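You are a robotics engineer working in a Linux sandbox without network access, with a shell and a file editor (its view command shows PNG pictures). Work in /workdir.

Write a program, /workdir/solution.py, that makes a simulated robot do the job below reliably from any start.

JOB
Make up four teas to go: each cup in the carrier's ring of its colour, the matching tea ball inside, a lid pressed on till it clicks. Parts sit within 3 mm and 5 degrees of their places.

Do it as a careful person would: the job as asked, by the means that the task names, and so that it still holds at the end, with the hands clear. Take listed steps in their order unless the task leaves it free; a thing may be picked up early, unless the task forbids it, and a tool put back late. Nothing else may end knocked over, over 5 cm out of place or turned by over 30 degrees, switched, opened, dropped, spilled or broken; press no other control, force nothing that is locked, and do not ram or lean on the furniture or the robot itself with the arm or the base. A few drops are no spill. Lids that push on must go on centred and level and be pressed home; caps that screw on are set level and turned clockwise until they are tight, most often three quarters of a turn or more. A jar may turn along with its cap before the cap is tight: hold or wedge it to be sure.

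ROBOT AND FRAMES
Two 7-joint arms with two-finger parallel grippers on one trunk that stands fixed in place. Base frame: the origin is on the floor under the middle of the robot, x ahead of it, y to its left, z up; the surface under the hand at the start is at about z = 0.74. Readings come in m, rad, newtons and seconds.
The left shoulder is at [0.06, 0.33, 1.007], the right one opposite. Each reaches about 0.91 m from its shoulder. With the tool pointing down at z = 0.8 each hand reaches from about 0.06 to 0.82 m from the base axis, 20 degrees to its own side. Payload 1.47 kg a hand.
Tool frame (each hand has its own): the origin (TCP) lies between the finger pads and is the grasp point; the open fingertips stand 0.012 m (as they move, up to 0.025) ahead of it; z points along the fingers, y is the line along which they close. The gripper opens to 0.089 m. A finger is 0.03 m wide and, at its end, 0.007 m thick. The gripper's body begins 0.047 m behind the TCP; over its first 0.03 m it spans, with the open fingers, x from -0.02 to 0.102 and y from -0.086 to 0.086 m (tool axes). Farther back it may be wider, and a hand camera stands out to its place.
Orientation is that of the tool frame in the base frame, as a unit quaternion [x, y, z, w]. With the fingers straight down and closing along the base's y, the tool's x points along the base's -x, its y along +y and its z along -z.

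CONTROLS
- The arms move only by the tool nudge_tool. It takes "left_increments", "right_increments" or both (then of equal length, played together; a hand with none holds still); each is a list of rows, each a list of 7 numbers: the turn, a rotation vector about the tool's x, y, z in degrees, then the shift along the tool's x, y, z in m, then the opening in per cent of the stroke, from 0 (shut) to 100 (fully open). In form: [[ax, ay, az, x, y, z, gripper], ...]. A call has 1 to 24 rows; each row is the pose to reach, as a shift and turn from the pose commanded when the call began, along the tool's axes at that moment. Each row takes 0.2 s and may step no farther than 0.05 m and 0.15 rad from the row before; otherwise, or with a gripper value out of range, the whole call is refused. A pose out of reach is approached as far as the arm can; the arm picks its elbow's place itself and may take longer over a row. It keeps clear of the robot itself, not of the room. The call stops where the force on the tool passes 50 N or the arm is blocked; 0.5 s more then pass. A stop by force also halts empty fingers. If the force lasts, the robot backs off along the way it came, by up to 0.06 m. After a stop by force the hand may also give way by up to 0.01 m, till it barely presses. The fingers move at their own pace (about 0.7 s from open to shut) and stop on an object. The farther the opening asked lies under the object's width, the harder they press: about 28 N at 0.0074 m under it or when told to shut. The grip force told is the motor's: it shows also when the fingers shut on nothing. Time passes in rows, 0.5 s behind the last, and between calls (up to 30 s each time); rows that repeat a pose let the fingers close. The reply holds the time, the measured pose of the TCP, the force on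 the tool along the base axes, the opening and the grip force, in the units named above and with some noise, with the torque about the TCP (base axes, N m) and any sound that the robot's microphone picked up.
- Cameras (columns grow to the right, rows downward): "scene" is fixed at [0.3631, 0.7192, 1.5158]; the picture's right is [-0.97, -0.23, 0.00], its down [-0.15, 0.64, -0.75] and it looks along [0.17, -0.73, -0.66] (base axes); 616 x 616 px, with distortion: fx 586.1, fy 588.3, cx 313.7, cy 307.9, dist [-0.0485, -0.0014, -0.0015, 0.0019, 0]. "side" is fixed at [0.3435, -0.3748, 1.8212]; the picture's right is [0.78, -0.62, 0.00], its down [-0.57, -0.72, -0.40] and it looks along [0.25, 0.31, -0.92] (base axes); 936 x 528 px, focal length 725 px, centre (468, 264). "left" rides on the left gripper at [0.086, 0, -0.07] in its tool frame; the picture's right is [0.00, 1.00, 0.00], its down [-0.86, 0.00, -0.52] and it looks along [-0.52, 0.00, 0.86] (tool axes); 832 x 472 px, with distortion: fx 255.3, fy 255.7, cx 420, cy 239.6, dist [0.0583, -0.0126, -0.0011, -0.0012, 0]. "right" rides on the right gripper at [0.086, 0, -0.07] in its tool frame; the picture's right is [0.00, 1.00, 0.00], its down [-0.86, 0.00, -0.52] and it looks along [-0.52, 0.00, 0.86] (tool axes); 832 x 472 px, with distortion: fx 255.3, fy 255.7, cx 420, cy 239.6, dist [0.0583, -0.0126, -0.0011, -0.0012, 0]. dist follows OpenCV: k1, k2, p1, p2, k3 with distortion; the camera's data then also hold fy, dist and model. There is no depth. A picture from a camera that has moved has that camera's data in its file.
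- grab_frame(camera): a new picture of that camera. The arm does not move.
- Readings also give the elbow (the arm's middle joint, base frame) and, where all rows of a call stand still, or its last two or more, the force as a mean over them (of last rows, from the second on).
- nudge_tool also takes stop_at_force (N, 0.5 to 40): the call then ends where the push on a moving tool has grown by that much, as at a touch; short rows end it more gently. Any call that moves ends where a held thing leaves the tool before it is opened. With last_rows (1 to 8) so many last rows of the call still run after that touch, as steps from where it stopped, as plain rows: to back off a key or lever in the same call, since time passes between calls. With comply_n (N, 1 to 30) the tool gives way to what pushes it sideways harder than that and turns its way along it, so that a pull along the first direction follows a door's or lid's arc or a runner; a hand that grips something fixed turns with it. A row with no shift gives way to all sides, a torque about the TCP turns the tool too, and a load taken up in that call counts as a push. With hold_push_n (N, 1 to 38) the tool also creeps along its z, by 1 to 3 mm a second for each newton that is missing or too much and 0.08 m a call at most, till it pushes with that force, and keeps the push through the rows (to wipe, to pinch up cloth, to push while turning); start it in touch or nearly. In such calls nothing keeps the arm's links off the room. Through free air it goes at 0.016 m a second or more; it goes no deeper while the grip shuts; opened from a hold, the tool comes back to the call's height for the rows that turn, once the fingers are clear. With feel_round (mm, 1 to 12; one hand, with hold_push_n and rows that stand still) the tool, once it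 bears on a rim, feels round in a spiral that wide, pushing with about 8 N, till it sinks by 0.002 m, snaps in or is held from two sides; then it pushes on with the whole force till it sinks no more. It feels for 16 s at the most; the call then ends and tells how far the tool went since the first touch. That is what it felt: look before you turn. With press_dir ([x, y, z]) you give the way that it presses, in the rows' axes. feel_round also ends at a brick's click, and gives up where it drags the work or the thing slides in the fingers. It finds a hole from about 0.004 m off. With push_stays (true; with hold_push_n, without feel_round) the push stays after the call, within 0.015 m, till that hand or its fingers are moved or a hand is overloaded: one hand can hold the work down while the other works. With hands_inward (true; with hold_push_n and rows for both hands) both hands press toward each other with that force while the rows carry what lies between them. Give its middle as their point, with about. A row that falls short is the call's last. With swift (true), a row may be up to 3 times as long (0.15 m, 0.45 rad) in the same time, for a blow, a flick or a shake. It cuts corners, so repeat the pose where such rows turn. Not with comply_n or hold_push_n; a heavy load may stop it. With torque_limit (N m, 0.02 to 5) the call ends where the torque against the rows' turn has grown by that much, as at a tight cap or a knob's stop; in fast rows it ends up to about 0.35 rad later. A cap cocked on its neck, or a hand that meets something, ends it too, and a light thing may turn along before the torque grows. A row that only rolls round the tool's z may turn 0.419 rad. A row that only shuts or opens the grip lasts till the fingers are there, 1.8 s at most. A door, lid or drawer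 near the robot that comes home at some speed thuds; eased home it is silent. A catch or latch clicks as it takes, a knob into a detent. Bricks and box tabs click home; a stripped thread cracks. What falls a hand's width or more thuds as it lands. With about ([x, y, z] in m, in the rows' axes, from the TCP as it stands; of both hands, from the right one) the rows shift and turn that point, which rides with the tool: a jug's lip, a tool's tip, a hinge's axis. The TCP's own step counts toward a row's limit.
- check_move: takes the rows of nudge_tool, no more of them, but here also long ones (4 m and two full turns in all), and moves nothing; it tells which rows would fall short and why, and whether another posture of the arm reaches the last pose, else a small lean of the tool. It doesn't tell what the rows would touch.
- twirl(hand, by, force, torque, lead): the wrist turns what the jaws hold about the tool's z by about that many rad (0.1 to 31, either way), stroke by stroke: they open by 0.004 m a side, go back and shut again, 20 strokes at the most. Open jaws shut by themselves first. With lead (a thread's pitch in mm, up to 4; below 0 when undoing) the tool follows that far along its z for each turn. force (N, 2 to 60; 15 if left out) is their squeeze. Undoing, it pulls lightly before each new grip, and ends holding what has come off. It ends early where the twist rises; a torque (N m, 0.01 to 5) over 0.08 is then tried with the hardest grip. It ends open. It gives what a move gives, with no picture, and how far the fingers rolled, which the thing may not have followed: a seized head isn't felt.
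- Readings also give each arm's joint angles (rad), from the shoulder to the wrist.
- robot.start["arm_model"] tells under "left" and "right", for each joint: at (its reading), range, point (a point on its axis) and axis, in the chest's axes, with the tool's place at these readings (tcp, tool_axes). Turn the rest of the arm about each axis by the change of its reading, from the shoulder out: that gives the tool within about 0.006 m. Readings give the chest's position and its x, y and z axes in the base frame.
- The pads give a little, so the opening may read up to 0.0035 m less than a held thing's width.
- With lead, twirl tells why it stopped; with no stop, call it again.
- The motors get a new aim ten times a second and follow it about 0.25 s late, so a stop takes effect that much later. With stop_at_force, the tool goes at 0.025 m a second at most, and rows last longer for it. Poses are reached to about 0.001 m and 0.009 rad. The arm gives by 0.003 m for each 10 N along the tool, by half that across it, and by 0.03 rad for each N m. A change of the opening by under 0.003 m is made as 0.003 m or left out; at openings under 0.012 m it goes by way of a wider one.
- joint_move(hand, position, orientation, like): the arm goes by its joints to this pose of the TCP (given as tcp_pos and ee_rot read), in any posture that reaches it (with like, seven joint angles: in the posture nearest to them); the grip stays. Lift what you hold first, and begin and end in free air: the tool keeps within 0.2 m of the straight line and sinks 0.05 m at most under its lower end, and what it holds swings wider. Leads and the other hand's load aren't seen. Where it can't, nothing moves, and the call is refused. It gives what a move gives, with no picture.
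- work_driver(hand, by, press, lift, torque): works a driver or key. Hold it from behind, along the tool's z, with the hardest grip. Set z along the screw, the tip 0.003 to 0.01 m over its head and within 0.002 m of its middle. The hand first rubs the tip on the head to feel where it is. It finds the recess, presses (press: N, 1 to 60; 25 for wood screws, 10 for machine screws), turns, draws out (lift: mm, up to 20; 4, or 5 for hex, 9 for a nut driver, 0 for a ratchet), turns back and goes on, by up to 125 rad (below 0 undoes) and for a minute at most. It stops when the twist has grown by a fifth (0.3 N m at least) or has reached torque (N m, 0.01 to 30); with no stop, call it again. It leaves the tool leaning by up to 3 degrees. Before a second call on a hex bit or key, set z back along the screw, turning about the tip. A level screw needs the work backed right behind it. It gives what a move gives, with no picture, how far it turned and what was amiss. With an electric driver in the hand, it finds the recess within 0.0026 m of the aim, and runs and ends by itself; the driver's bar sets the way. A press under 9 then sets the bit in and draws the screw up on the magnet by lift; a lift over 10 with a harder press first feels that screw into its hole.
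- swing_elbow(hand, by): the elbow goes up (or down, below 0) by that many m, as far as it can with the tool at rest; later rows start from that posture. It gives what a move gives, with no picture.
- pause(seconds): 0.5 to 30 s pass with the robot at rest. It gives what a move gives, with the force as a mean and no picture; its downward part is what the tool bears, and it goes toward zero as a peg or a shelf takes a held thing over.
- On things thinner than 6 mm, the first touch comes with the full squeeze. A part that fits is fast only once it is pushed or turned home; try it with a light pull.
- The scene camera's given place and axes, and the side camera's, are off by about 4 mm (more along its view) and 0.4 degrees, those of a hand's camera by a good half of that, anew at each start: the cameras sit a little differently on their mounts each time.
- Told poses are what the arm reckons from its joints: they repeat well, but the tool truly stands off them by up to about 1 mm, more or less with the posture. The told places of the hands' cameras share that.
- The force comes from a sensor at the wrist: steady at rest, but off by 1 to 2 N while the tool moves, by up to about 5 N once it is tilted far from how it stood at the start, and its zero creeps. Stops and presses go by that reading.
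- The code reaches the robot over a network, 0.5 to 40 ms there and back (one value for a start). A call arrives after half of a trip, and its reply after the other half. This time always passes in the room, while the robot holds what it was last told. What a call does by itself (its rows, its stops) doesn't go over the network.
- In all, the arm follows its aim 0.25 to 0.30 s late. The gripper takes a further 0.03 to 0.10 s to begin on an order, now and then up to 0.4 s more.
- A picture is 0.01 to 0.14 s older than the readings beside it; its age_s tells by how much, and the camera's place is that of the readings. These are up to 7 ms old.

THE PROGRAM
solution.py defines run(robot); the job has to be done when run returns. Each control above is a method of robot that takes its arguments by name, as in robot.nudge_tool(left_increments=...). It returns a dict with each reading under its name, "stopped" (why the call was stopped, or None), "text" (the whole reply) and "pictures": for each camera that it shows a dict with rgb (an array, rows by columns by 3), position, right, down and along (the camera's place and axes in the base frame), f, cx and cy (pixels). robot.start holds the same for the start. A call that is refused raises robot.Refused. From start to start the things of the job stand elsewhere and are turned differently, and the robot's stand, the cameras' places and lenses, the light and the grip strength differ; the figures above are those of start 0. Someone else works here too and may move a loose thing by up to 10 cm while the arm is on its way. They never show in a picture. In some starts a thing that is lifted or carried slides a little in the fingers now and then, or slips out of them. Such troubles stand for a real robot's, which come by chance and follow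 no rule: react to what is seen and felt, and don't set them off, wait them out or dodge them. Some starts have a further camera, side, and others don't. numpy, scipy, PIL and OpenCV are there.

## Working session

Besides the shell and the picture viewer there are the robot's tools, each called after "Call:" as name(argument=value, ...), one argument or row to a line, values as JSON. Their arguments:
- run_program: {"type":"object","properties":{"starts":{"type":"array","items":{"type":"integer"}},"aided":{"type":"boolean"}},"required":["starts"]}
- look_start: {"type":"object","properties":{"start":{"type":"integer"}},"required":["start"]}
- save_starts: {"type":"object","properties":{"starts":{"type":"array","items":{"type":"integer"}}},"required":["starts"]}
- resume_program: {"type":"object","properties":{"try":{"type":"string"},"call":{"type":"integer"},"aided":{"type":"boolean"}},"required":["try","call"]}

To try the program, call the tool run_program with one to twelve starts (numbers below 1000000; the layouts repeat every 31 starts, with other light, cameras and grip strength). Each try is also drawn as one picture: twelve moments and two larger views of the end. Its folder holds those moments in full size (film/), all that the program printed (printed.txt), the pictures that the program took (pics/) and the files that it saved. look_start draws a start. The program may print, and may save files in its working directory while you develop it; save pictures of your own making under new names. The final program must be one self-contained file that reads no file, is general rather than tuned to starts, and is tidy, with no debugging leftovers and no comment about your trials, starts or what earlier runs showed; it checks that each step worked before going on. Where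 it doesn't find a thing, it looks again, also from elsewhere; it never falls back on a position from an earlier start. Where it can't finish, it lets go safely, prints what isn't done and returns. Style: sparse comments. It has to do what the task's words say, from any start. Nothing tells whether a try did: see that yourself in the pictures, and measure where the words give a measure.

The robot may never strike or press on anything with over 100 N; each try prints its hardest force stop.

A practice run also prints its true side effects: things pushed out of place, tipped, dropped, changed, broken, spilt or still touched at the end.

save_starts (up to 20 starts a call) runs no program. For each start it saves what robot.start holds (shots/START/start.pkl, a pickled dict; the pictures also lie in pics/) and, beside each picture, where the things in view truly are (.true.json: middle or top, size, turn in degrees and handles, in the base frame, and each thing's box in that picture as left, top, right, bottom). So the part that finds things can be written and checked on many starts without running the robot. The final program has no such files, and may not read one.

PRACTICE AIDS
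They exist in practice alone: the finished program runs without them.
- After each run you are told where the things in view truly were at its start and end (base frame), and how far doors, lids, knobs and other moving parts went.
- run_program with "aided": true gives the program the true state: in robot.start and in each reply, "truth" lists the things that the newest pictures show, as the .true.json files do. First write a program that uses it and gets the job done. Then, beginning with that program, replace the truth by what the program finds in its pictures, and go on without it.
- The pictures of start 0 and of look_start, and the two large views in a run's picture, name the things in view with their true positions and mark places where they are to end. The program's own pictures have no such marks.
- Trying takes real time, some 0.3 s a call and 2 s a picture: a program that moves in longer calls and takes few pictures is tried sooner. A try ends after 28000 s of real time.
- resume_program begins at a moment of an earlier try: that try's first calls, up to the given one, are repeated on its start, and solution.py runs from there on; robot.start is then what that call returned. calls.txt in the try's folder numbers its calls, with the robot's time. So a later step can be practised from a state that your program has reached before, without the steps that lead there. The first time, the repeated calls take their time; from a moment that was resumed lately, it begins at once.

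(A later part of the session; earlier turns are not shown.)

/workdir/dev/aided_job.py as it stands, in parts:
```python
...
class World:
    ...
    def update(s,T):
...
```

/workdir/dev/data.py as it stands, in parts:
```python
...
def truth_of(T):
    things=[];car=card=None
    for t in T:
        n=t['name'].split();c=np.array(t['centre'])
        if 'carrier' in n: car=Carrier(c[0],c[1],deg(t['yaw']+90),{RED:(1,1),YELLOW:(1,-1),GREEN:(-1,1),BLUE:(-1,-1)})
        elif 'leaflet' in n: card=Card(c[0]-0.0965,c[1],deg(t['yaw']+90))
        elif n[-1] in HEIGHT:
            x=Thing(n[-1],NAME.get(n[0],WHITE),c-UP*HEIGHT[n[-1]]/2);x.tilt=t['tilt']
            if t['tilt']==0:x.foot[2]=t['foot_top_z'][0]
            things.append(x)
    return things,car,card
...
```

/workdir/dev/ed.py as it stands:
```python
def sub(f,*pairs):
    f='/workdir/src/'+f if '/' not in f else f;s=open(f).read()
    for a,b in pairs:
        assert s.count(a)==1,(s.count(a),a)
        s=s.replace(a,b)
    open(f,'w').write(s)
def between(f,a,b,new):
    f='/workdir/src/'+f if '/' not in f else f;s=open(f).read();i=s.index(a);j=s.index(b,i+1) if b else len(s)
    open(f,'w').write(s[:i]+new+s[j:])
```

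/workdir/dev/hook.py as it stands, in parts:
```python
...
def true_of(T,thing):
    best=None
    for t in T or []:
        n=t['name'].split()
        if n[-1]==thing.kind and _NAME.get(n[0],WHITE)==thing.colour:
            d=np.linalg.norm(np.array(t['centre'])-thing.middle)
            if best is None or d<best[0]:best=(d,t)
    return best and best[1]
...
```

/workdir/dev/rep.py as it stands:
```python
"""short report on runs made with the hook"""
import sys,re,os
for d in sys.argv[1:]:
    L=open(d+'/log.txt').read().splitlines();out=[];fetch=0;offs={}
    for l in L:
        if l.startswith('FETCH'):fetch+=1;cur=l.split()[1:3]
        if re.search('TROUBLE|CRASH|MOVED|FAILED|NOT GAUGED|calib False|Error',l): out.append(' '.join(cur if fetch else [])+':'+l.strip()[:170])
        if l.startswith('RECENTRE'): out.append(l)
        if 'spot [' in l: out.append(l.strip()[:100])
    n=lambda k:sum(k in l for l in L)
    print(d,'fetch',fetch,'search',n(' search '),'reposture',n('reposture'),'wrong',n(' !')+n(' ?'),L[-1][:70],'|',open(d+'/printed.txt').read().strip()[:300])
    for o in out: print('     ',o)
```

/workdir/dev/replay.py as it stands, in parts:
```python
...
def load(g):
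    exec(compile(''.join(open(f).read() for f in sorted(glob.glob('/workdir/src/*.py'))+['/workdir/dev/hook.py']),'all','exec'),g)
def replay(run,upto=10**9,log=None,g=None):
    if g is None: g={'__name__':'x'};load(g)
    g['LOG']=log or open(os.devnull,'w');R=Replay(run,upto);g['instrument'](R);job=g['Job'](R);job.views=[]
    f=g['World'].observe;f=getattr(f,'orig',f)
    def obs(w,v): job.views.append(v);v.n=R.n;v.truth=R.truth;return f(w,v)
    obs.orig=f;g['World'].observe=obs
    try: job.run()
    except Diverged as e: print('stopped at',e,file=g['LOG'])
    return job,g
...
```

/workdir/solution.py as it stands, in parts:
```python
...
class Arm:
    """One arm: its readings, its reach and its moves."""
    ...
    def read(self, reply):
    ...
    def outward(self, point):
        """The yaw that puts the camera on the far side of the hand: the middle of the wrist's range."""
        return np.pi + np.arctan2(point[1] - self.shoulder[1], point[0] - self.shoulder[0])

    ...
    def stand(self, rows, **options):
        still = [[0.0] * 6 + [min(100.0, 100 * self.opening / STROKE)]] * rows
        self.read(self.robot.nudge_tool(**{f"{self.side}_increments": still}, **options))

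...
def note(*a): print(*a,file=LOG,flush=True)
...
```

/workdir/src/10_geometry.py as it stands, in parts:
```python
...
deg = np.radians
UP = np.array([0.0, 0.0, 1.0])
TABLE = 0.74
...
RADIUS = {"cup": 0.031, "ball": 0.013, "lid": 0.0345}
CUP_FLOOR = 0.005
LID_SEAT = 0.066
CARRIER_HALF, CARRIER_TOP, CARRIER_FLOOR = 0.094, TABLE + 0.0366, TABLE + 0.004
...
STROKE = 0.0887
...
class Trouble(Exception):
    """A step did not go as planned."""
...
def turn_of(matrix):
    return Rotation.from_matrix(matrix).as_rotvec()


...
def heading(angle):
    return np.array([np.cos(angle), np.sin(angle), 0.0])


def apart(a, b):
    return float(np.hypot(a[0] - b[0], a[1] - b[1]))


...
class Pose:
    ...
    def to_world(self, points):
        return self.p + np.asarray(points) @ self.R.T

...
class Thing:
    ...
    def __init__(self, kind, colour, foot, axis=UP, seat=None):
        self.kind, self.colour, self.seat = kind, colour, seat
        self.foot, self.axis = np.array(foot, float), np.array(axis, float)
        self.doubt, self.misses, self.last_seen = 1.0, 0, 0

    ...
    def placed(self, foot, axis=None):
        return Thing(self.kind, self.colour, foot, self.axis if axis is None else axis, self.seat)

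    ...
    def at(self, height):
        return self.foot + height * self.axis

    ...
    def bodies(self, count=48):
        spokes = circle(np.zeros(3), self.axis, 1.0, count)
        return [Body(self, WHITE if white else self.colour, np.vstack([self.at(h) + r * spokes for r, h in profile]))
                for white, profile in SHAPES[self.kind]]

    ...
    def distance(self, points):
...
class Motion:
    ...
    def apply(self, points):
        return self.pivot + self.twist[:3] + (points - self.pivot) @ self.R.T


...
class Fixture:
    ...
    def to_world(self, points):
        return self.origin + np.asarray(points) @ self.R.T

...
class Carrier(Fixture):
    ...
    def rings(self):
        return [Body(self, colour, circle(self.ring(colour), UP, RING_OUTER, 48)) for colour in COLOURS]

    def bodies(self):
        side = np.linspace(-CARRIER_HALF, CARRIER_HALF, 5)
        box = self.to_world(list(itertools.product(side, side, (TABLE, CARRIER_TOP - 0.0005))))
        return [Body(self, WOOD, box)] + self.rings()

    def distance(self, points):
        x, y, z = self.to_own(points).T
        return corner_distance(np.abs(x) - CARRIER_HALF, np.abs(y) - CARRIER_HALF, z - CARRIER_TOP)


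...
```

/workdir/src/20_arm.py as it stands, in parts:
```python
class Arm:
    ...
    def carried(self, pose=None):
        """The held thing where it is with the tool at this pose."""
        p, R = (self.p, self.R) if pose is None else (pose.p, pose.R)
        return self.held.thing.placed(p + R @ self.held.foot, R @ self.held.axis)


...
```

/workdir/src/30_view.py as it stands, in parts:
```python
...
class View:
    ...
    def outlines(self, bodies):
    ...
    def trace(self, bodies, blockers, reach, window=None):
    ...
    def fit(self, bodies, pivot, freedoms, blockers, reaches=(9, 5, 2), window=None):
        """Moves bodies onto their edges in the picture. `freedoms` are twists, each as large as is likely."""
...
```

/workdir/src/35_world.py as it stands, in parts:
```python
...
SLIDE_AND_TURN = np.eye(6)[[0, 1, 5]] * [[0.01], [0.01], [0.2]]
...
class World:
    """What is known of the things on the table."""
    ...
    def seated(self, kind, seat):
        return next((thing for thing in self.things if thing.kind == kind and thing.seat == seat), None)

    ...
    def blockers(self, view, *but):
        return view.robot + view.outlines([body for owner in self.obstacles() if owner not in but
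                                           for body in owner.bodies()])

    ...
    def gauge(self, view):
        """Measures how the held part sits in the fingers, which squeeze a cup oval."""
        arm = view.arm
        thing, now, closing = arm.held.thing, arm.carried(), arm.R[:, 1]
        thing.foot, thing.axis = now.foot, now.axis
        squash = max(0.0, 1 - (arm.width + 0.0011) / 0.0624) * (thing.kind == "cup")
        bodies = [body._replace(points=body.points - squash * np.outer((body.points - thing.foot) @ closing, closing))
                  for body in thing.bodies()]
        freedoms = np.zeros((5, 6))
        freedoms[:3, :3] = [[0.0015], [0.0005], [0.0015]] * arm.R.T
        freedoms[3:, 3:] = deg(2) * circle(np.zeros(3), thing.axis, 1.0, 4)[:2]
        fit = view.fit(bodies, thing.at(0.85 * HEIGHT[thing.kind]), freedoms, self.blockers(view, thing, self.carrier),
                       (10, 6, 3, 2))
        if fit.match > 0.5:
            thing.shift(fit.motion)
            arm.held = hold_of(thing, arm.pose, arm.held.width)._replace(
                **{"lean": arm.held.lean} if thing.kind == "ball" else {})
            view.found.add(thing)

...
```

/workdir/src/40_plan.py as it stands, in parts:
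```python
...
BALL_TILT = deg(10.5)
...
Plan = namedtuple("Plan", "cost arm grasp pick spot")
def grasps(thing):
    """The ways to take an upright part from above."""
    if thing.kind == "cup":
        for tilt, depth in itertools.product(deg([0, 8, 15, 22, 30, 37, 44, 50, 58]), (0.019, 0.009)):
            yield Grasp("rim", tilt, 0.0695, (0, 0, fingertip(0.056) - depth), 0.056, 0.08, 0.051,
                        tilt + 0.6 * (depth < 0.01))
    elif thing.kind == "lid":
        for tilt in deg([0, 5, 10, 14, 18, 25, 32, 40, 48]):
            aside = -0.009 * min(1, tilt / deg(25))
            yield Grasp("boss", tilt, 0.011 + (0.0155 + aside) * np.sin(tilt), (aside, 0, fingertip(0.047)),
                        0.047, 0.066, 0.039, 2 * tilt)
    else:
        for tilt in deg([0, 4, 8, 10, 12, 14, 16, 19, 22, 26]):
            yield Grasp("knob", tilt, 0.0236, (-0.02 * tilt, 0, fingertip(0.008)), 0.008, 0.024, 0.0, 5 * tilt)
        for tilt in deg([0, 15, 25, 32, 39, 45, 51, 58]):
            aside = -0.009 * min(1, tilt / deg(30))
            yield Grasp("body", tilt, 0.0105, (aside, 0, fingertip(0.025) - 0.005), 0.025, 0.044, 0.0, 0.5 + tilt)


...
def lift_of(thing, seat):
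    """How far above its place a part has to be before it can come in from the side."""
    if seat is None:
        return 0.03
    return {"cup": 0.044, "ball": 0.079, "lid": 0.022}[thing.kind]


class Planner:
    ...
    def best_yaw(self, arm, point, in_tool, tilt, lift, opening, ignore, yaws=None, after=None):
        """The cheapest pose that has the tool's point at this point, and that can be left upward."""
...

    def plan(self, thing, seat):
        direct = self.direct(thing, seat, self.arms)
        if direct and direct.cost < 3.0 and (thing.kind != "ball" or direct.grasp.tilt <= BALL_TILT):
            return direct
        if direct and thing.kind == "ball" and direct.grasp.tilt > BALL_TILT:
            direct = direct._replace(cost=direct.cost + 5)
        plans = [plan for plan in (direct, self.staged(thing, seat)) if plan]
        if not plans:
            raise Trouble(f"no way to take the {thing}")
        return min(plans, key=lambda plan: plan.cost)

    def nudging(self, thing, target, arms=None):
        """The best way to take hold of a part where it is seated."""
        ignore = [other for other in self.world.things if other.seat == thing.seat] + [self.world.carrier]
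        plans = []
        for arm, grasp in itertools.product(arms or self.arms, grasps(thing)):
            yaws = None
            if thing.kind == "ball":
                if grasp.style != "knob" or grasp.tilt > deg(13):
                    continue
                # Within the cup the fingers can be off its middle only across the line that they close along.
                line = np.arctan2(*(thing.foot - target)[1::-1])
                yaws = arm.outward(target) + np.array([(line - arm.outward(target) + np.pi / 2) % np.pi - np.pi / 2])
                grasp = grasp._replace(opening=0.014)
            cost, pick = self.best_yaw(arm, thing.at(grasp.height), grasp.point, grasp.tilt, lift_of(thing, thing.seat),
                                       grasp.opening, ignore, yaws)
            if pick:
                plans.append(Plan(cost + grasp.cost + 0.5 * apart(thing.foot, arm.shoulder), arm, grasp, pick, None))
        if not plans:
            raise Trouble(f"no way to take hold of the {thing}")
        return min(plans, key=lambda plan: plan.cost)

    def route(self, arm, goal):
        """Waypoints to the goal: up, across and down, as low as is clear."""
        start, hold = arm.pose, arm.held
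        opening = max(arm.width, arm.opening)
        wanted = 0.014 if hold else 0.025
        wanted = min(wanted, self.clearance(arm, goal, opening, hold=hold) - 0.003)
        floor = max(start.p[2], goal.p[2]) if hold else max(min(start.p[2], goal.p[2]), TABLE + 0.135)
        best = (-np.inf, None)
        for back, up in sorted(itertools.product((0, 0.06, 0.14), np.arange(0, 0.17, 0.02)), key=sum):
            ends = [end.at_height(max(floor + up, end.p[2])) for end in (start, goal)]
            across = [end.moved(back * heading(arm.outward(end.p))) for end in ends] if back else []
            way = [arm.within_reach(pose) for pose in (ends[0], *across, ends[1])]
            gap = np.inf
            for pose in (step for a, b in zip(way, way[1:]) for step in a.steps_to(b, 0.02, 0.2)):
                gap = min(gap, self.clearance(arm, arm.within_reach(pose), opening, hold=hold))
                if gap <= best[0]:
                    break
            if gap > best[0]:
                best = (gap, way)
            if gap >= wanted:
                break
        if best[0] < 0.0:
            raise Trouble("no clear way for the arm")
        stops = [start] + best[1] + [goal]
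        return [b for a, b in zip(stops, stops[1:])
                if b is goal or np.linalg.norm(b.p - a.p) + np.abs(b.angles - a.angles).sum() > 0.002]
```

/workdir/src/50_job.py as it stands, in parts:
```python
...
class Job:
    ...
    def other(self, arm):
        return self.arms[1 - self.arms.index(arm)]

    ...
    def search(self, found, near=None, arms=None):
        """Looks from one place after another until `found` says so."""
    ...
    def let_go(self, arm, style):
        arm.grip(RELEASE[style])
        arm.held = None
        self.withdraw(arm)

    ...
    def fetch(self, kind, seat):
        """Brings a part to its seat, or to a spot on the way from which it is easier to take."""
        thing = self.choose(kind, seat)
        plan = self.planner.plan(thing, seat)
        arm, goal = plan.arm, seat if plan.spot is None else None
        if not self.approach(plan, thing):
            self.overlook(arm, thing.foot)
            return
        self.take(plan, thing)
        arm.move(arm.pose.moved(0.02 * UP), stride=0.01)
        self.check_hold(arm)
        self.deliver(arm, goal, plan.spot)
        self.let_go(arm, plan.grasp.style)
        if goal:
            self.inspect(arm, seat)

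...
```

Call:
run_program(
  starts=[31,41,42,43,44,45],
  aided=true,
)

```text
start 31: the program ran to its end; ended at 417 s after 281 calls; force stops 0; side effects: none; picture: runs/017_start31/film.png
truly, at the start (base frame, m): red cup middle [0.669, -0.268, 0.776], turned -21.0 degrees; red tea ball middle [0.44, 0.237, 0.754], turned -98.0 degrees; yellow cup middle [0.478, -0.023, 0.776], turned -119.0 degrees; yellow tea ball middle [0.81, -0.438, 0.754], turned 157.0 degrees; green cup middle [0.833, -0.097, 0.776], turned -167.0 degrees; green tea ball middle [0.355, 0.208, 0.754], turned 143.0 degrees; blue cup middle [0.449, 0.141, 0.776], turned -112.0 degrees; blue tea ball middle [0.415, -0.172, 0.754], turned -81.0 degrees; cup lid middle [0.754, 0.339, 0.751], turned 12.0 degrees; cup lid middle [0.54, -0.338, 0.751], turned -71.0 degrees; cup lid middle [0.562, 0.111, 0.751], turned -91.0 degrees; cup lid middle [0.663, -0.392, 0.751], turned -99.0 degrees; cup carrier middle [0.655, -0.05, 0.758], turned -90.0 degrees
truly, at the end (base frame, m): red cup middle [0.703, -0.001, 0.78], turned -15.0 degrees; red tea ball middle [0.703, -0.001, 0.763], turned -97.0 degrees; yellow cup middle [0.703, -0.097, 0.78], turned -125.0 degrees; yellow tea ball middle [0.703, -0.097, 0.763], turned 167.0 degrees; green cup middle [0.607, -0.001, 0.78], turned -165.0 degrees; green tea ball middle [0.607, -0.001, 0.763], turned 134.0 degrees; blue cup middle [0.608, -0.098, 0.78], turned -121.0 degrees; blue tea ball middle [0.608, -0.098, 0.763], turned -79.0 degrees; cup lid middle [0.607, -0.001, 0.821], turned 9.0 degrees; cup lid middle [0.703, -0.097, 0.821], turned -65.0 degrees; cup lid middle [0.703, -0.001, 0.821], turned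 -94.0 degrees; cup lid middle [0.608, -0.098, 0.821], turned -86.0 degrees

start 41: the program ran to its end; ended at 429 s after 283 calls; force stops 0; side effects: none; picture: runs/017_start41/film.png
truly, at the start (base frame, m): red cup middle [0.525, -0.255, 0.776], turned 75.0 degrees; red tea ball middle [0.329, 0.392, 0.754], turned -154.0 degrees; yellow cup middle [0.59, 0.268, 0.776], turned 177.0 degrees; yellow tea ball middle [0.76, -0.142, 0.754], turned -151.0 degrees; green cup middle [0.632, -0.369, 0.776], turned 150.0 degrees; green tea ball middle [0.441, 0.077, 0.754], turned 92.0 degrees; blue cup middle [0.466, 0.218, 0.776], turned -87.0 degrees; blue tea ball middle [0.839, -0.304, 0.754], turned -13.0 degrees; cup lid middle [0.479, 0.32, 0.751], turned -11.0 degrees; cup lid middle [0.317, -0.219, 0.751], turned -78.0 degrees; cup lid middle [0.865, 0.301, 0.751], turned -161.0 degrees; cup lid middle [0.61, -0.14, 0.751], turned 164.0 degrees; cup carrier middle [0.605, 0.05, 0.758], turned -90.0 degrees
truly, at the end (base frame, m): red cup middle [0.654, 0.098, 0.78], turned 79.0 degrees; red tea ball middle [0.654, 0.098, 0.763], turned -158.0 degrees; yellow cup middle [0.654, 0.003, 0.78], turned -176.0 degrees; yellow tea ball middle [0.653, 0.003, 0.763], turned -150.0 degrees; green cup middle [0.558, 0.098, 0.78], turned 164.0 degrees; blue cup middle [0.558, 0.001, 0.78], turned -104.0 degrees; blue tea ball middle [0.558, 0.002, 0.763], turned -12.0 degrees; cup lid middle [0.654, 0.003, 0.821], turned -24.0 degrees; cup lid middle [0.558, 0.001, 0.821], turned -82.0 degrees; cup lid middle [0.558, 0.098, 0.821], turned -166.0 degrees; cup lid middle [0.654, 0.098, 0.821], turned 169.0 degrees

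start 42: the program ran to its end; ended at 525 s after 363 calls; force stops 0; side effects: none; picture: runs/017_start42/film.png
truly, at the start (base frame, m): red cup middle [0.582, -0.42, 0.776], turned 41.0 degrees; red tea ball middle [0.617, 0.363, 0.754], turned -37.0 degrees; yellow cup middle [0.744, 0.232, 0.776], turned 81.0 degrees; yellow tea ball middle [0.498, -0.063, 0.754], turned -55.0 degrees; green cup middle [0.656, -0.147, 0.776], turned 120.0 degrees; green tea ball middle [0.721, 0.302, 0.754], turned 42.0 degrees; blue cup middle [0.426, 0.094, 0.776], turned -87.0 degrees; blue tea ball middle [0.42, -0.257, 0.754], turned -23.0 degrees; cup lid middle [0.509, 0.337, 0.751], turned 135.0 degrees; cup lid middle [0.606, -0.274, 0.751], turned 163.0 degrees; cup lid middle [0.744, 0.454, 0.751], turned -5.0 degrees; cup lid middle [0.845, -0.246, 0.751], turned 33.0 degrees; cup carrier middle [0.705, 0.05, 0.758], turned -90.0 degrees
truly, at the end (base frame, m): red cup middle [0.753, 0.099, 0.78], turned 82.0 degrees; red tea ball middle [0.753, 0.099, 0.763], turned -59.0 degrees; yellow cup middle [0.753, 0.003, 0.78], turned 52.0 degrees; yellow tea ball middle [0.47, -0.08, 0.754], turned -56.0 degrees; green cup middle [0.658, 0.098, 0.78], turned 120.0 degrees; green tea ball middle [0.658, 0.099, 0.763], turned 38.0 degrees; blue cup middle [0.657, 0.002, 0.78], turned -97.0 degrees; blue tea ball middle [0.657, 0.002, 0.763], turned -20.0 degrees; cup lid middle [0.753, 0.099, 0.821], turned 130.0 degrees; cup lid middle [0.657, 0.002, 0.821], turned 169.0 degrees; cup lid middle [0.658, 0.098, 0.821], turned -6.0 degrees; cup lid middle [0.845, -0.246, 0.751], turned 33.0 degrees
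not done: the ball of the yellow tea
not done: the lid of the yellow tea

start 43: the program ran to its end; ended at 427 s after 294 calls; force stops 0; side effects: none; picture: runs/017_start43/film.png
truly, at the start (base frame, m): red cup middle [0.509, -0.167, 0.776], turned -162.0 degrees; red tea ball middle [0.431, 0.282, 0.754], turned 97.0 degrees; yellow cup middle [0.699, 0.202, 0.776], turned 46.0 degrees; yellow tea ball middle [0.474, -0.427, 0.754], turned -9.0 degrees; green cup middle [0.412, -0.323, 0.776], turned -65.0 degrees; green tea ball middle [0.65, 0.367, 0.754], turned 91.0 degrees; blue cup middle [0.343, 0.131, 0.776], turned -6.0 degrees; blue tea ball middle [0.567, -0.332, 0.754], turned -85.0 degrees; cup lid middle [0.419, 0.011, 0.751], turned -146.0 degrees; cup lid middle [0.665, -0.217, 0.751], turned 154.0 degrees; cup lid middle [0.576, 0.222, 0.751], turned 18.0 degrees; cup lid middle [0.814, -0.238, 0.751], turned -104.0 degrees; cup carrier middle [0.605, 0.0, 0.758], turned -90.0 degrees
truly, at the end (base frame, m): red cup middle [0.654, 0.047, 0.78], turned -154.0 degrees; red tea ball middle [0.655, 0.048, 0.763], turned 95.0 degrees; yellow cup middle [0.654, -0.046, 0.78], turned 10.0 degrees; yellow tea ball middle [0.654, -0.047, 0.763], turned 0.0 degrees; green cup middle [0.558, 0.048, 0.78], turned -59.0 degrees; green tea ball middle [0.56, 0.049, 0.763], turned 88.0 degrees; blue cup middle [0.557, -0.047, 0.78], turned -7.0 degrees; blue tea ball middle [0.558, -0.047, 0.763], turned -71.0 degrees; cup lid middle [0.558, 0.048, 0.821], turned -149.0 degrees; cup lid middle [0.654, -0.046, 0.821], turned 154.0 degrees; cup lid middle [0.654, 0.047, 0.821], turned 17.0 degrees; cup lid middle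 [0.557, -0.047, 0.821], turned -100.0 degrees

start 44: the program ran to its end; ended at 385 s after 271 calls; force stops 0; side effects: none; picture: runs/017_start44/film.png
truly, at the start (base frame, m): red cup middle [0.469, -0.208, 0.776], turned 45.0 degrees; red tea ball middle [0.621, 0.309, 0.754], turned -102.0 degrees; yellow cup middle [0.477, 0.283, 0.776], turned -26.0 degrees; yellow tea ball middle [0.569, -0.073, 0.754], turned 151.0 degrees; green cup middle [0.666, -0.236, 0.776], turned -59.0 degrees; green tea ball middle [0.457, 0.479, 0.754], turned 14.0 degrees; blue cup middle [0.612, 0.431, 0.776], turned 89.0 degrees; blue tea ball middle [0.581, -0.209, 0.754], turned 132.0 degrees; cup lid middle [0.332, 0.26, 0.751], turned 87.0 degrees; cup lid middle [0.427, 0.095, 0.751], turned 86.0 degrees; cup lid middle [0.858, 0.368, 0.751], turned 148.0 degrees; cup lid middle [0.714, -0.059, 0.751], turned 169.0 degrees; cup carrier middle [0.605, 0.1, 0.758], turned -90.0 degrees
truly, at the end (base frame, m): red cup middle [0.654, 0.148, 0.78], turned 50.0 degrees; red tea ball middle [0.654, 0.148, 0.763], turned -103.0 degrees; yellow cup middle [0.654, 0.051, 0.78], turned -60.0 degrees; yellow tea ball middle [0.654, 0.05, 0.763], turned 150.0 degrees; green cup middle [0.557, 0.147, 0.78], turned -40.0 degrees; green tea ball middle [0.557, 0.147, 0.763], turned 3.0 degrees; blue cup middle [0.558, 0.051, 0.78], turned 81.0 degrees; blue tea ball middle [0.558, 0.051, 0.763], turned 140.0 degrees; cup lid middle [0.557, 0.147, 0.821], turned 80.0 degrees; cup lid middle [0.654, 0.051, 0.821], turned 93.0 degrees; cup lid middle [0.558, 0.051, 0.821], turned 142.0 degrees; cup lid middle [0.654, 0.148, 0.821], turned 170.0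 degrees

start 45: the program ran to its end; ended at 448 s after 309 calls; force stops 0; side effects: none; picture: runs/017_start45/film.png
truly, at the start (base frame, m): red cup middle [0.453, -0.043, 0.776], turned 174.0 degrees; red tea ball middle [0.523, 0.255, 0.754], turned -76.0 degrees; yellow cup middle [0.683, 0.273, 0.776], turned 114.0 degrees; yellow tea ball middle [0.605, -0.217, 0.754], turned 173.0 degrees; green cup middle [0.57, -0.417, 0.776], turned -76.0 degrees; green tea ball middle [0.593, 0.254, 0.754], turned -1.0 degrees; blue cup middle [0.383, 0.075, 0.776], turned 27.0 degrees; blue tea ball middle [0.601, -0.309, 0.754], turned 157.0 degrees; cup lid middle [0.699, 0.385, 0.751], turned 79.0 degrees; cup lid middle [0.581, -0.13, 0.751], turned 81.0 degrees; cup lid middle [0.615, 0.504, 0.751], turned 86.0 degrees; cup lid middle [0.752, -0.316, 0.751], turned 179.0 degrees; cup carrier middle [0.605, 0.05, 0.758], turned -90.0 degrees
truly, at the end (base frame, m): red cup middle [0.653, 0.096, 0.78], turned -179.0 degrees; red tea ball middle [0.653, 0.096, 0.763], turned -74.0 degrees; yellow cup middle [0.654, 0.002, 0.78], turned 75.0 degrees; yellow tea ball middle [0.655, 0.001, 0.763], turned 175.0 degrees; green cup middle [0.557, 0.098, 0.78], turned -55.0 degrees; green tea ball middle [0.558, 0.097, 0.763], turned -2.0 degrees; blue cup middle [0.558, 0.001, 0.78], turned 32.0 degrees; blue tea ball middle [0.558, 0.001, 0.763], turned 157.0 degrees; cup lid middle [0.653, 0.096, 0.821], turned 67.0 degrees; cup lid middle [0.654, 0.002, 0.821], turned 84.0 degrees; cup lid middle [0.557, 0.098, 0.821], turned 73.0 degrees; cup lid middle [0.558, 0.001, 0.821], turned -178.0 degrees
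```

```bash
cd /workdir; python dev/rep.py runs/017_start*; grep -n -A14 'FETCH ball yellow' runs/017_start42/log.txt | cut -c1-140 | head -50
```

```text
runs/017_start31 fetch 12 search 3 reposture 1 wrong 0 END calls 281 robot s 417 real s 541 cpu 17 | 
      RECENTRE ball yellow call 141
runs/017_start41 fetch 13 search 2 reposture 0 wrong 2 END calls 283 robot s 429 real s 537 cpu 17 | 
      plan blue ball [ 0.838 -0.303] right body tilt 25 cost 2.00 spot [ 0.74 -0.29  0.74]
      RECENTRE lid blue call 279
runs/017_start42 fetch 17 search 8 reposture 0 wrong 1 END calls 363 robot s 525 real s 637 cpu 41 | not done: the ball of the yellow tea
not done: the lid of the yellow tea
      RECENTRE cup yellow call 85
      plan yellow ball [ 0.499 -0.061] right knob tilt 0 cost 2.14 spot [ 0.47 -0.08  0.74]
      plan yellow ball [ 0.47 -0.08] right knob tilt 0 cost 2.02 spot [ 0.47 -0.08  0.74]
      plan yellow ball [ 0.47 -0.08] right knob tilt 0 cost 2.02 spot [ 0.47 -0.08  0.74]
      plan yellow ball [ 0.47  -0.079] right knob tilt 0 cost 2.02 spot [ 0.47 -0.08  0.74]
      plan yellow ball [ 0.47 -0.08] right knob tilt 0 cost 2.02 spot [ 0.47 -0.08  0.74]
      plan yellow ball [ 0.47 -0.08] right knob tilt 0 cost 2.02 spot [ 0.47 -0.08  0.74]
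      plan yellow ball [ 0.47 -0.08] right knob tilt 0 cost 2.02 spot [ 0.47 -0.08  0.74]
      RECENTRE lid red call 294
      RECENTRE lid blue call 350
runs/017_start43 fetch 13 search 0 reposture 2 wrong 0 END calls 294 robot s 427 real s 554 cpu 17 | 
      cup blue:MOVED/UNSEEN
      RECENTRE cup red call 120
      RECENTRE lid red call 210
      RECENTRE lid blue call 283
runs/017_start44 fetch 12 search 0 reposture 0 wrong 0 END calls 271 robot s 385 real s 531 cpu 16 | 
      RECENTRE lid green call 236
runs/017_start45 fetch 13 search 2 reposture 2 wrong 3 END calls 309 robot s 448 real s 572 cpu 18 | 
      RECENTRE cup red call 50
      RECENTRE cup blue call 189
      lid red:MOVED/UNSEEN
      RECENTRE lid green call 275
56:FETCH ball yellow call 148 t=228
57-  plan yellow ball [ 0.499 -0.061] right knob tilt 0 cost 2.14 spot [ 0.47 -0.08  0.74]
58-    #151 approach r n=444
59-    #153 approach r n=444
60-    #157 bring_over r n=444 held foot[0.8 0.1 48.0] lev[-0.1  0. ] err[0.6 0.9 0.5] tilt 0.1/0
61:FETCH ball yellow call 162 t=250
62-  plan yellow ball [ 0.47 -0.08] right knob tilt 0 cost 2.02 spot [ 0.47 -0.08  0.74]
63-    #164 approach r n=444
64-    #166 approach r n=444
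65-    #170 bring_over r n=444 held foot[0.5 -0.3 48.4] lev[-0.1  0. ] err[0.3 0.5 0.1] tilt 0.4/0
66:FETCH ball yellow call 174 t=267
67-  plan yellow ball [ 0.47 -0.08] right knob tilt 0 cost 2.02 spot [ 0.47 -0.08  0.74]
68-    #176 approach r n=444
69-    #178 approach r n=444
70-    #182 bring_over r n=444 held foot[0.6 -0.8 48.6] lev[ 0. -0.] err[0.5 0.4 -0.1] tilt 1.1/1
71-FETCH ball green call 186 t=283
72-  plan green ball [0.721 0.302] left knob tilt 0 cost 0.35 spot None
73-    #189 approach l n=444
74-    #191 approach l n=444
75-    #195 bring_over l n=444 car(0.2 0.2) held foot[0.4 -0.3 48.8] lev[-0.3 -0. ] err[-0.0 -0.1 0.3] tilt 0.6/3 ball off[-1.1 -0.9] err[-0
76-    #204 inspect l n=444 car(0.2 0.2) cup off[0.2 0.1] err[0.0 -0.1] ball off[0.4 0.8] err[0.3 -0.4]
77-FETCH ball blue call 204 t=309
78-  plan blue ball [ 0.421 -0.256] right knob tilt 0 cost 0.20 spot None
79-    #207 approach r n=444
80-    #209 approach r n=444
--
83:FETCH ball yellow call 222 t=336
84-  plan yellow ball [ 0.47  -0.079] right knob tilt 0 cost 2.02 spot [ 0.47 -0.08  0.74]
85-    #224 approach r n=444
86-    #226 approach r n=444
87-    #230 bring_over r n=444 held foot[0.8 -0.3 48.5] lev[ 0.  -0.3] err[0.4 0.9 0.0] tilt 0.6/0
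88:FETCH ball yellow call 234 t=353
89-  plan yellow ball [ 0.47 -0.08] right knob tilt 0 cost 2.02 spot [ 0.47 -0.08  0.74]
90-    #236 approach r n=444
91-    #238 approach r n=444
92-    #242 bring_over r n=444 held foot[-0.4 0.3 48.9] lev[0.  0.1] err[0.1 0.6 -0.5] tilt 0.5/2
93:FETCH ball yellow call 247 t=371
94-  plan yellow ball [ 0.47 -0.08] right knob tilt 0 cost 2.02 spot [ 0.47 -0.08  0.74]
95-    #249 approach r n=444
96-    #251 approach r n=444
97-    #255 bring_over r n=444 held foot[0.5 -0.6 48.4] lev[ 0.1 -0.1] err[0.4 0.4 -0.8] tilt 0.9/1
98:FETCH ball yellow call 259 t=387
99-  plan yellow ball [ 0.47 -0.08] right knob tilt 0 cost 2.02 spot [ 0.47 -0.08  0.74]
100-    #261 approach r n=444
101-    #263 approach r n=444
102-    #267 bring_over r n=444 held foot[1.1 0.2 48.0] lev[-0.2  0.1] err[-0.1 0.5 -0.3] tilt 0.3/1
103-FETCH lid red call 271 t=404
104-  plan lid [0.508 0.34 ] left boss tilt 10 cost 0.59 spot None
105-    #274 approach l n=444
106-    #276 approach l n=444
```

```bash
cd /workdir; cat > dev/stats.py <<'E'
import sys,re,numpy as np
S={};E={};R=[]
for d in sys.argv[1:]:
    kind=None
    for l in open(d+'/log.txt'):
        if l.startswith('FETCH'): kind,col=l.split()[1:3];first=True;mode='f';before=None
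        if l.startswith('RECENTRE'): kind,col=l.split()[1:3];mode='r';seq=[];R.append((d[-7:],kind,col,seq))
        m=re.search(r'plan .* (left|right) (\w+) tilt (\d+)',l)
        if m: side,tilt=m[1],int(m[3])
        if ' inspect ' in l:
            o={k:np.array([float(a),float(b)]) for k,a,b in re.findall(r'(\w+) off\[(\S+) (\S+?)\]',l)}
            for k,a,b in re.findall(r'(\w+) off\[[^\]]*\] err\[(\S+) (\S+?)\]',l):E.setdefault(k,[]).append((float(a),float(b)))
            if mode=='f' and first and kind in o:
                first=False;v=o[kind]-(o['cup'] if kind=='ball' and 'cup' in o else 0);S.setdefault(kind,[]).append((v[0],v[1]*(1 if side=='left' else -1),tilt))
            if mode=='r':seq.append({k:v.tolist() for k,v in o.items()})
for k,x in S.items():
    x=np.array(x);r=np.hypot(x[:,0],x[:,1]);print(k,len(x),'mean',x[:,:2].mean(0).round(2),'sd',x[:,:2].std(0).round(2),'>1.7:',(r>1.7).sum(),'max',r.max().round(1))
for k,x in E.items(): x=np.array(x);print('measure err',k,x.mean(0).round(2),x.std(0).round(2),np.hypot(*x.T).max().round(1))
if len(R)<25:
    for r in R:print(*r)
E
python dev/stats.py runs/017_start*; grep -h -E ' [!?]' runs/017_start*/log.txt | cut -c1-150
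```

```text
cup 24 mean [ 0.2  -0.17] sd [0.81 0.58] >1.7: 2 max 2.1
ball 23 mean [ 0.29 -0.01] sd [0.51 0.63] >1.7: 1 max 2.0
lid 23 mean [ 0.83 -0.31] sd [0.66 0.83] >1.7: 6 max 2.1
measure err cup [ 0.01 -0.17] [0.34 0.31] 0.9
measure err ball [ 0.01 -0.26] [0.34 0.35] 0.9
measure err lid [ 0.06 -0.07] [0.42 0.33] 1.1
start31 ball yellow [{'cup': [-0.9, 0.5], 'ball': [-0.3, 2.3]}, {'cup': [-1.0, 1.3], 'ball': [-0.8, 1.1]}]
start41 lid blue [{'lid': [1.5, -0.7]}]
start42 cup yellow [{'cup': [-1.7, -1.4]}, {'cup': [-0.3, 0.5]}]
start42 lid red [{'lid': [-0.3, -2.0]}, {'lid': [0.1, 0.7]}]
start42 lid blue [{'lid': [2.1, 0.1]}, {'lid': [-0.2, -0.4]}]
start43 cup red [{'ball': [2.8, -0.4], 'cup': [2.0, -0.4]}, {'ball': [0.9, -0.7], 'cup': [-0.2, -1.0]}]
start43 lid red [{'lid': [0.6, -1.4]}]
start43 lid blue [{'lid': [1.6, 1.1]}, {'lid': [-0.3, 0.8]}]
start44 lid green [{'lid': [1.8, 0.3]}, {'lid': [-0.4, -0.4]}]
start45 cup red [{'cup': [-1.5, 0.8]}, {'cup': [-0.8, -0.8]}]
start45 cup blue [{'cup': [1.3, -1.2], 'ball': [1.7, -2.1]}, {'cup': [-0.5, -1.3], 'ball': [0.0, -1.8]}]
start45 lid green [{'lid': [1.6, 0.8]}, {'lid': [-0.8, -0.4]}]
    #47 inspect r n=444 car(-1.3 2.3) !red ball err[-4.0 4.7 0.5] cup off[0.5 0.4] err[0.5 -0.5]
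    #84 inspect r n=444 car(-1.5 2.0) !red ball err[-3.2 4.1 0.5] cup off[0.6 0.2] err[0.5 -0.8]
    #6 survey r n=122 !lid err[-15.0 -125.5 0.0]
    #6 survey r n=242 !lid err[-167.2 -79.4 0.0]
    #40 bring_over l n=444 car(-0.8 -0.5) held foot[-0.3 0.2 71.9] lev[ 0.9 -0.2] err[0.1 0.5 1.5] tilt 0.6/1 !lid err[0.8 5.5 0.0]
    #50 inspect l n=444 car(-0.3 -0.5) cup off[-1.4 1.1] err[0.6 0.1] !lid err[0.4 5.1 0.0]
```

```bash
cd /workdir; cat > tmp/t12.py <<'E'
import sys;sys.path.insert(0,'/workdir/dev')
from replay import *
g={'__name__':'x'};load(g);globals().update(g);orig=World.gauge;RES={};OUT=[]
def ga(w,v):
    a=v.arm
    if a.held.thing.kind=='lid':
        x=a.carried();q=true_of(v.truth,x);car=[t for t in v.truth if 'carrier' in t['name']]
        if q and car and q['tilt']==0:
            f=v.fit(w.carrier.rings(),w.carrier.to_world(CARRIER_TOP*UP),SLIDE_AND_TURN,w.blockers(v,w.carrier),(8,4,2))
            off=(f.motion.apply(w.carrier.origin)-car[0]['centre'])*[1,1,0]
            y=x.placed(np.array(q['centre'])+off,UP);y.foot[2]=q['foot_top_z'][0];ex=np.cross(a.R[:,1],-UP);OUT.append([(x.foot-y.foot)@e*1000 for e in (ex,a.R[:,1],UP)])
            B=y.bodies();bl=w.blockers(v,a.held.thing,w.carrier)
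            for k,b in enumerate(B):
                P,N,G,_=v.trace([b],bl+v.outlines([B[1-k]]),4);ok=np.isfinite(G)
                for p,gp in zip(P[ok],G[ok]):
                    d=p-y.foot;ang=abs(np.degrees(np.arctan2(d@a.R[:,1],d@ex)));RES.setdefault((k,round(d[2]*100),round(ang/20)*20),[]).append(gp)
    orig(w,v)
World.gauge=ga
for r in sys.argv[1:]: replay(r,g=g)
for k,x in sorted(RES.items()):
    if len(x)>15: print(k,len(x),np.median(x).round(2),(np.subtract(*np.percentile(x,[84,16]))/2).round(2))
O=np.array(OUT);print('prior err',O.mean(0),O.std(0))
E
python tmp/t12.py runs/017_start{31,41,43} & python tmp/t12.py runs/017_start{42,44,45} > tmp/o2; wait; cat tmp/o2
```

```text
(0, 0, 20) 22 -0.44 0.29
(0, 0, 40) 58 -0.39 0.75
(0, 0, 60) 124 -0.94 0.95
(0, 0, 80) 26 -1.48 1.14
(0, 1, 140) 25 0.34 0.48
(0, 1, 160) 24 0.48 0.14
(1, 2, 120) 50 -0.15 0.81
(1, 2, 140) 75 -0.05 0.59
(1, 2, 160) 87 0.2 0.57
(1, 2, 180) 36 0.13 0.47
prior err [-0.6023473   0.00185389 -0.41302805] [0.45289967 0.34202159 0.46803844]
(0, 0, 20) 39 -1.19 0.27
(0, 0, 40) 64 -1.02 0.52
(0, 0, 60) 118 -1.22 0.97
(0, 0, 80) 31 -1.88 1.21
(0, 1, 140) 17 0.29 0.67
(1, 2, 120) 54 -0.28 1.38
(1, 2, 140) 76 -0.03 1.14
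(1, 2, 160) 81 0.37 1.1
(1, 2, 180) 42 0.99 0.97
prior err [-0.86742452 -0.18394044 -0.1815526 ] [0.49144783 0.49937044 0.60747178]
```

```bash
cd /workdir; cat > tmp/e.py <<'E'
import sys;sys.path.insert(0,'/workdir/dev')
from ed import *
sub('35_world.py',('''max(0.0, 1 - (arm.width + 0.0011) / 0.0624) * (thing.kind == "cup")''','''max(0.0, 1 - (arm.width + 0.0011) / SOFT_WIDTH.get(thing.kind, 0.001))'''),("which squeeze a cup oval","which squeeze a cup or lid oval"))
sub('10_geometry.py',('CUP_FLOOR =','SOFT_WIDTH = {"cup": 0.0624, "lid": 0.0499}\nCUP_FLOOR ='))
E
python tmp/e.py; python tmp/t11.py | grep -v png | grep -A1 ^lid
```

```text
lid 37 mean [-0.01  0.08  0.45] sd [0.6  0.43 0.36] max [1.3 1.4 1.2] tilt err sd 0.67 max 2.7
  tilts [(2.7, 0), (2.0, 0), (2.4, 0)]
```

```bash
cd /workdir; cat > tmp/e.py <<'E'
import sys;sys.path.insert(0,'/workdir/dev')
from ed import *
sub('35_world.py',('freedoms[3:, 3:] = deg(2) *','freedoms[3:, 3:] = deg(1.2 if thing.kind == "lid" else 2) *'))
between('40_plan.py','    def plan(self','    def route','''    def plan(self, thing, seat):
        direct = self.direct(thing, seat, self.arms)
        if direct and (direct.cost < 3.0 or thing.moves > 2):
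            return direct
        staged = self.staged(thing, seat)
        if not direct and not staged:
            raise Trouble(f"no way to take the {thing}")
        return staged if not direct or (staged and staged.cost + 0.5 < direct.cost) else direct

    def nudging(self, thing, target, arms):
        """The best way to take hold of a part where it is seated."""
        ignore = [other for other in self.world.things if other.seat == thing.seat] + [self.world.carrier]
        plans = []
        for arm, grasp in itertools.product(arms, grasps(thing)):
            options = [(grasp, thing.at(grasp.height), None, 0.0)]
            if thing.kind == "ball":
                # In the cup the fingers have to stay in the middle of the line that they close along.
                options = []
                for yaw in arm.outward(target) + deg(np.arange(-90, 91, 15)) if grasp.style == "knob" else ():
                    closing = heading(yaw + np.pi / 2)
                    aside = (thing.foot - target) @ closing
                    options.append((grasp._replace(opening=0.013 + 2 * abs(aside)),
                                    thing.at(grasp.height) - aside * closing, [yaw], 400 * abs(aside)))
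            for grasp, point, yaws, extra in options:
                cost, pick = self.best_yaw(arm, point, grasp.point, grasp.tilt, lift_of(thing, thing.seat),
                                           grasp.opening, ignore, yaws)
                if pick:
                    plans.append(Plan(cost + extra + grasp.cost + 0.5 * apart(point, arm.shoulder), arm, grasp, pick, None))
        if not plans:
            raise Trouble(f"no way to take hold of the {thing}")
        return min(plans, key=lambda plan: plan.cost)

''')
sub('40_plan.py',('0.008, 0.024, 0.0, 5 * tilt)','0.008, 0.024, 0.0,\n                        5 * tilt + 3 * (tilt > BALL_TILT))'))
sub('10_geometry.py',('self.doubt, self.misses, self.last_seen = 1.0, 0, 0','self.doubt, self.misses, self.last_seen, self.moves = 1.0, 0, 0, 0'))
sub('50_job.py',('        self.let_go(arm, plan.grasp.style)\n        if goal:','        self.let_go(arm, plan.grasp.style)\n        thing.moves += 1\n        if goal:'))
E
python tmp/e.py
cat > dev/drop.py <<'E'


# ---------------------------------------------------------------- dev: let parts fall on purpose
DROP_KINDS=("cup","ball","lid");DROP_P=1.0
_rng=None;_dropped=set();_follow=Arm.follow
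def follow(arm,poses,**o):
    global _rng
    poses=list(poses)
    if _rng is None:_rng=np.random.default_rng(int(abs(arm.robot.start['left_tcp_pos'][0]*1e4+arm.robot.start['right_tcp_pos'][1]*1e6)))
    t=arm.held and arm.held.thing
    if t and sys._getframe(2).f_code.co_name=='travel' and t.kind in DROP_KINDS:
        key=(t.kind,t.colour if t.kind!='lid' else sum(x.kind=='lid' and bool(x.seat) for x in JOB.world.things))
        if key not in _dropped:
            _dropped.add(key)
            if _rng.random()<DROP_P:
                k=int(_rng.integers(0,min(20,len(poses))));poses=(poses+poses[-1:]*3)[:k+3];pc=100*arm.opening/STROKE;wide=100*min(STROKE,arm.width+0.02)/STROKE
                rows=[[*np.degrees(turn_of(arm.R.T@p.R)).tolist(),*((p.p-arm.p)@arm.R).tolist(),pc if i<k else wide] for i,p in enumerate(poses)]
                arm.read(arm.robot.nudge_tool(**{f"{arm.side}_increments":rows}));arm.stand(3);at=arm.carried(poses[k]).foot
                arm.robot.pause(seconds=1.5)
                T=arm.robot.grab_frame(camera='scene').get('truth') or [];T=T+(arm.robot.grab_frame(camera=arm.side).get('truth') or [])
                q=true_of(T,t.placed(at*[1,1,0]+TABLE*UP))
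                note(f'DROPPED {t} from {at.round(3)} (carrier gap {JOB.world.carrier.distance((at*[1,1,0]+0.75*UP)[None])[0]:.3f}) ->',q and (q['centre'],q['tilt'],q['foot_top_z']))
                return "the held thing left the tool"
    return _follow(arm,poses,**o)
Arm.follow=follow
_init=Job.__init__
def init(j,r):
    global JOB;JOB=j;_init(j,r)
Job.__init__=init
E
sed -i "s/'TROUBLE|CRASH/'DROPPED|TROUBLE|CRASH/" dev/rep.py
./build.sh hook drop; cat >> solution.py <<'E'
VANTAGE_POINTS=VANTAGE_POINTS[:2]
E
```

```text
1565 solution.py
```

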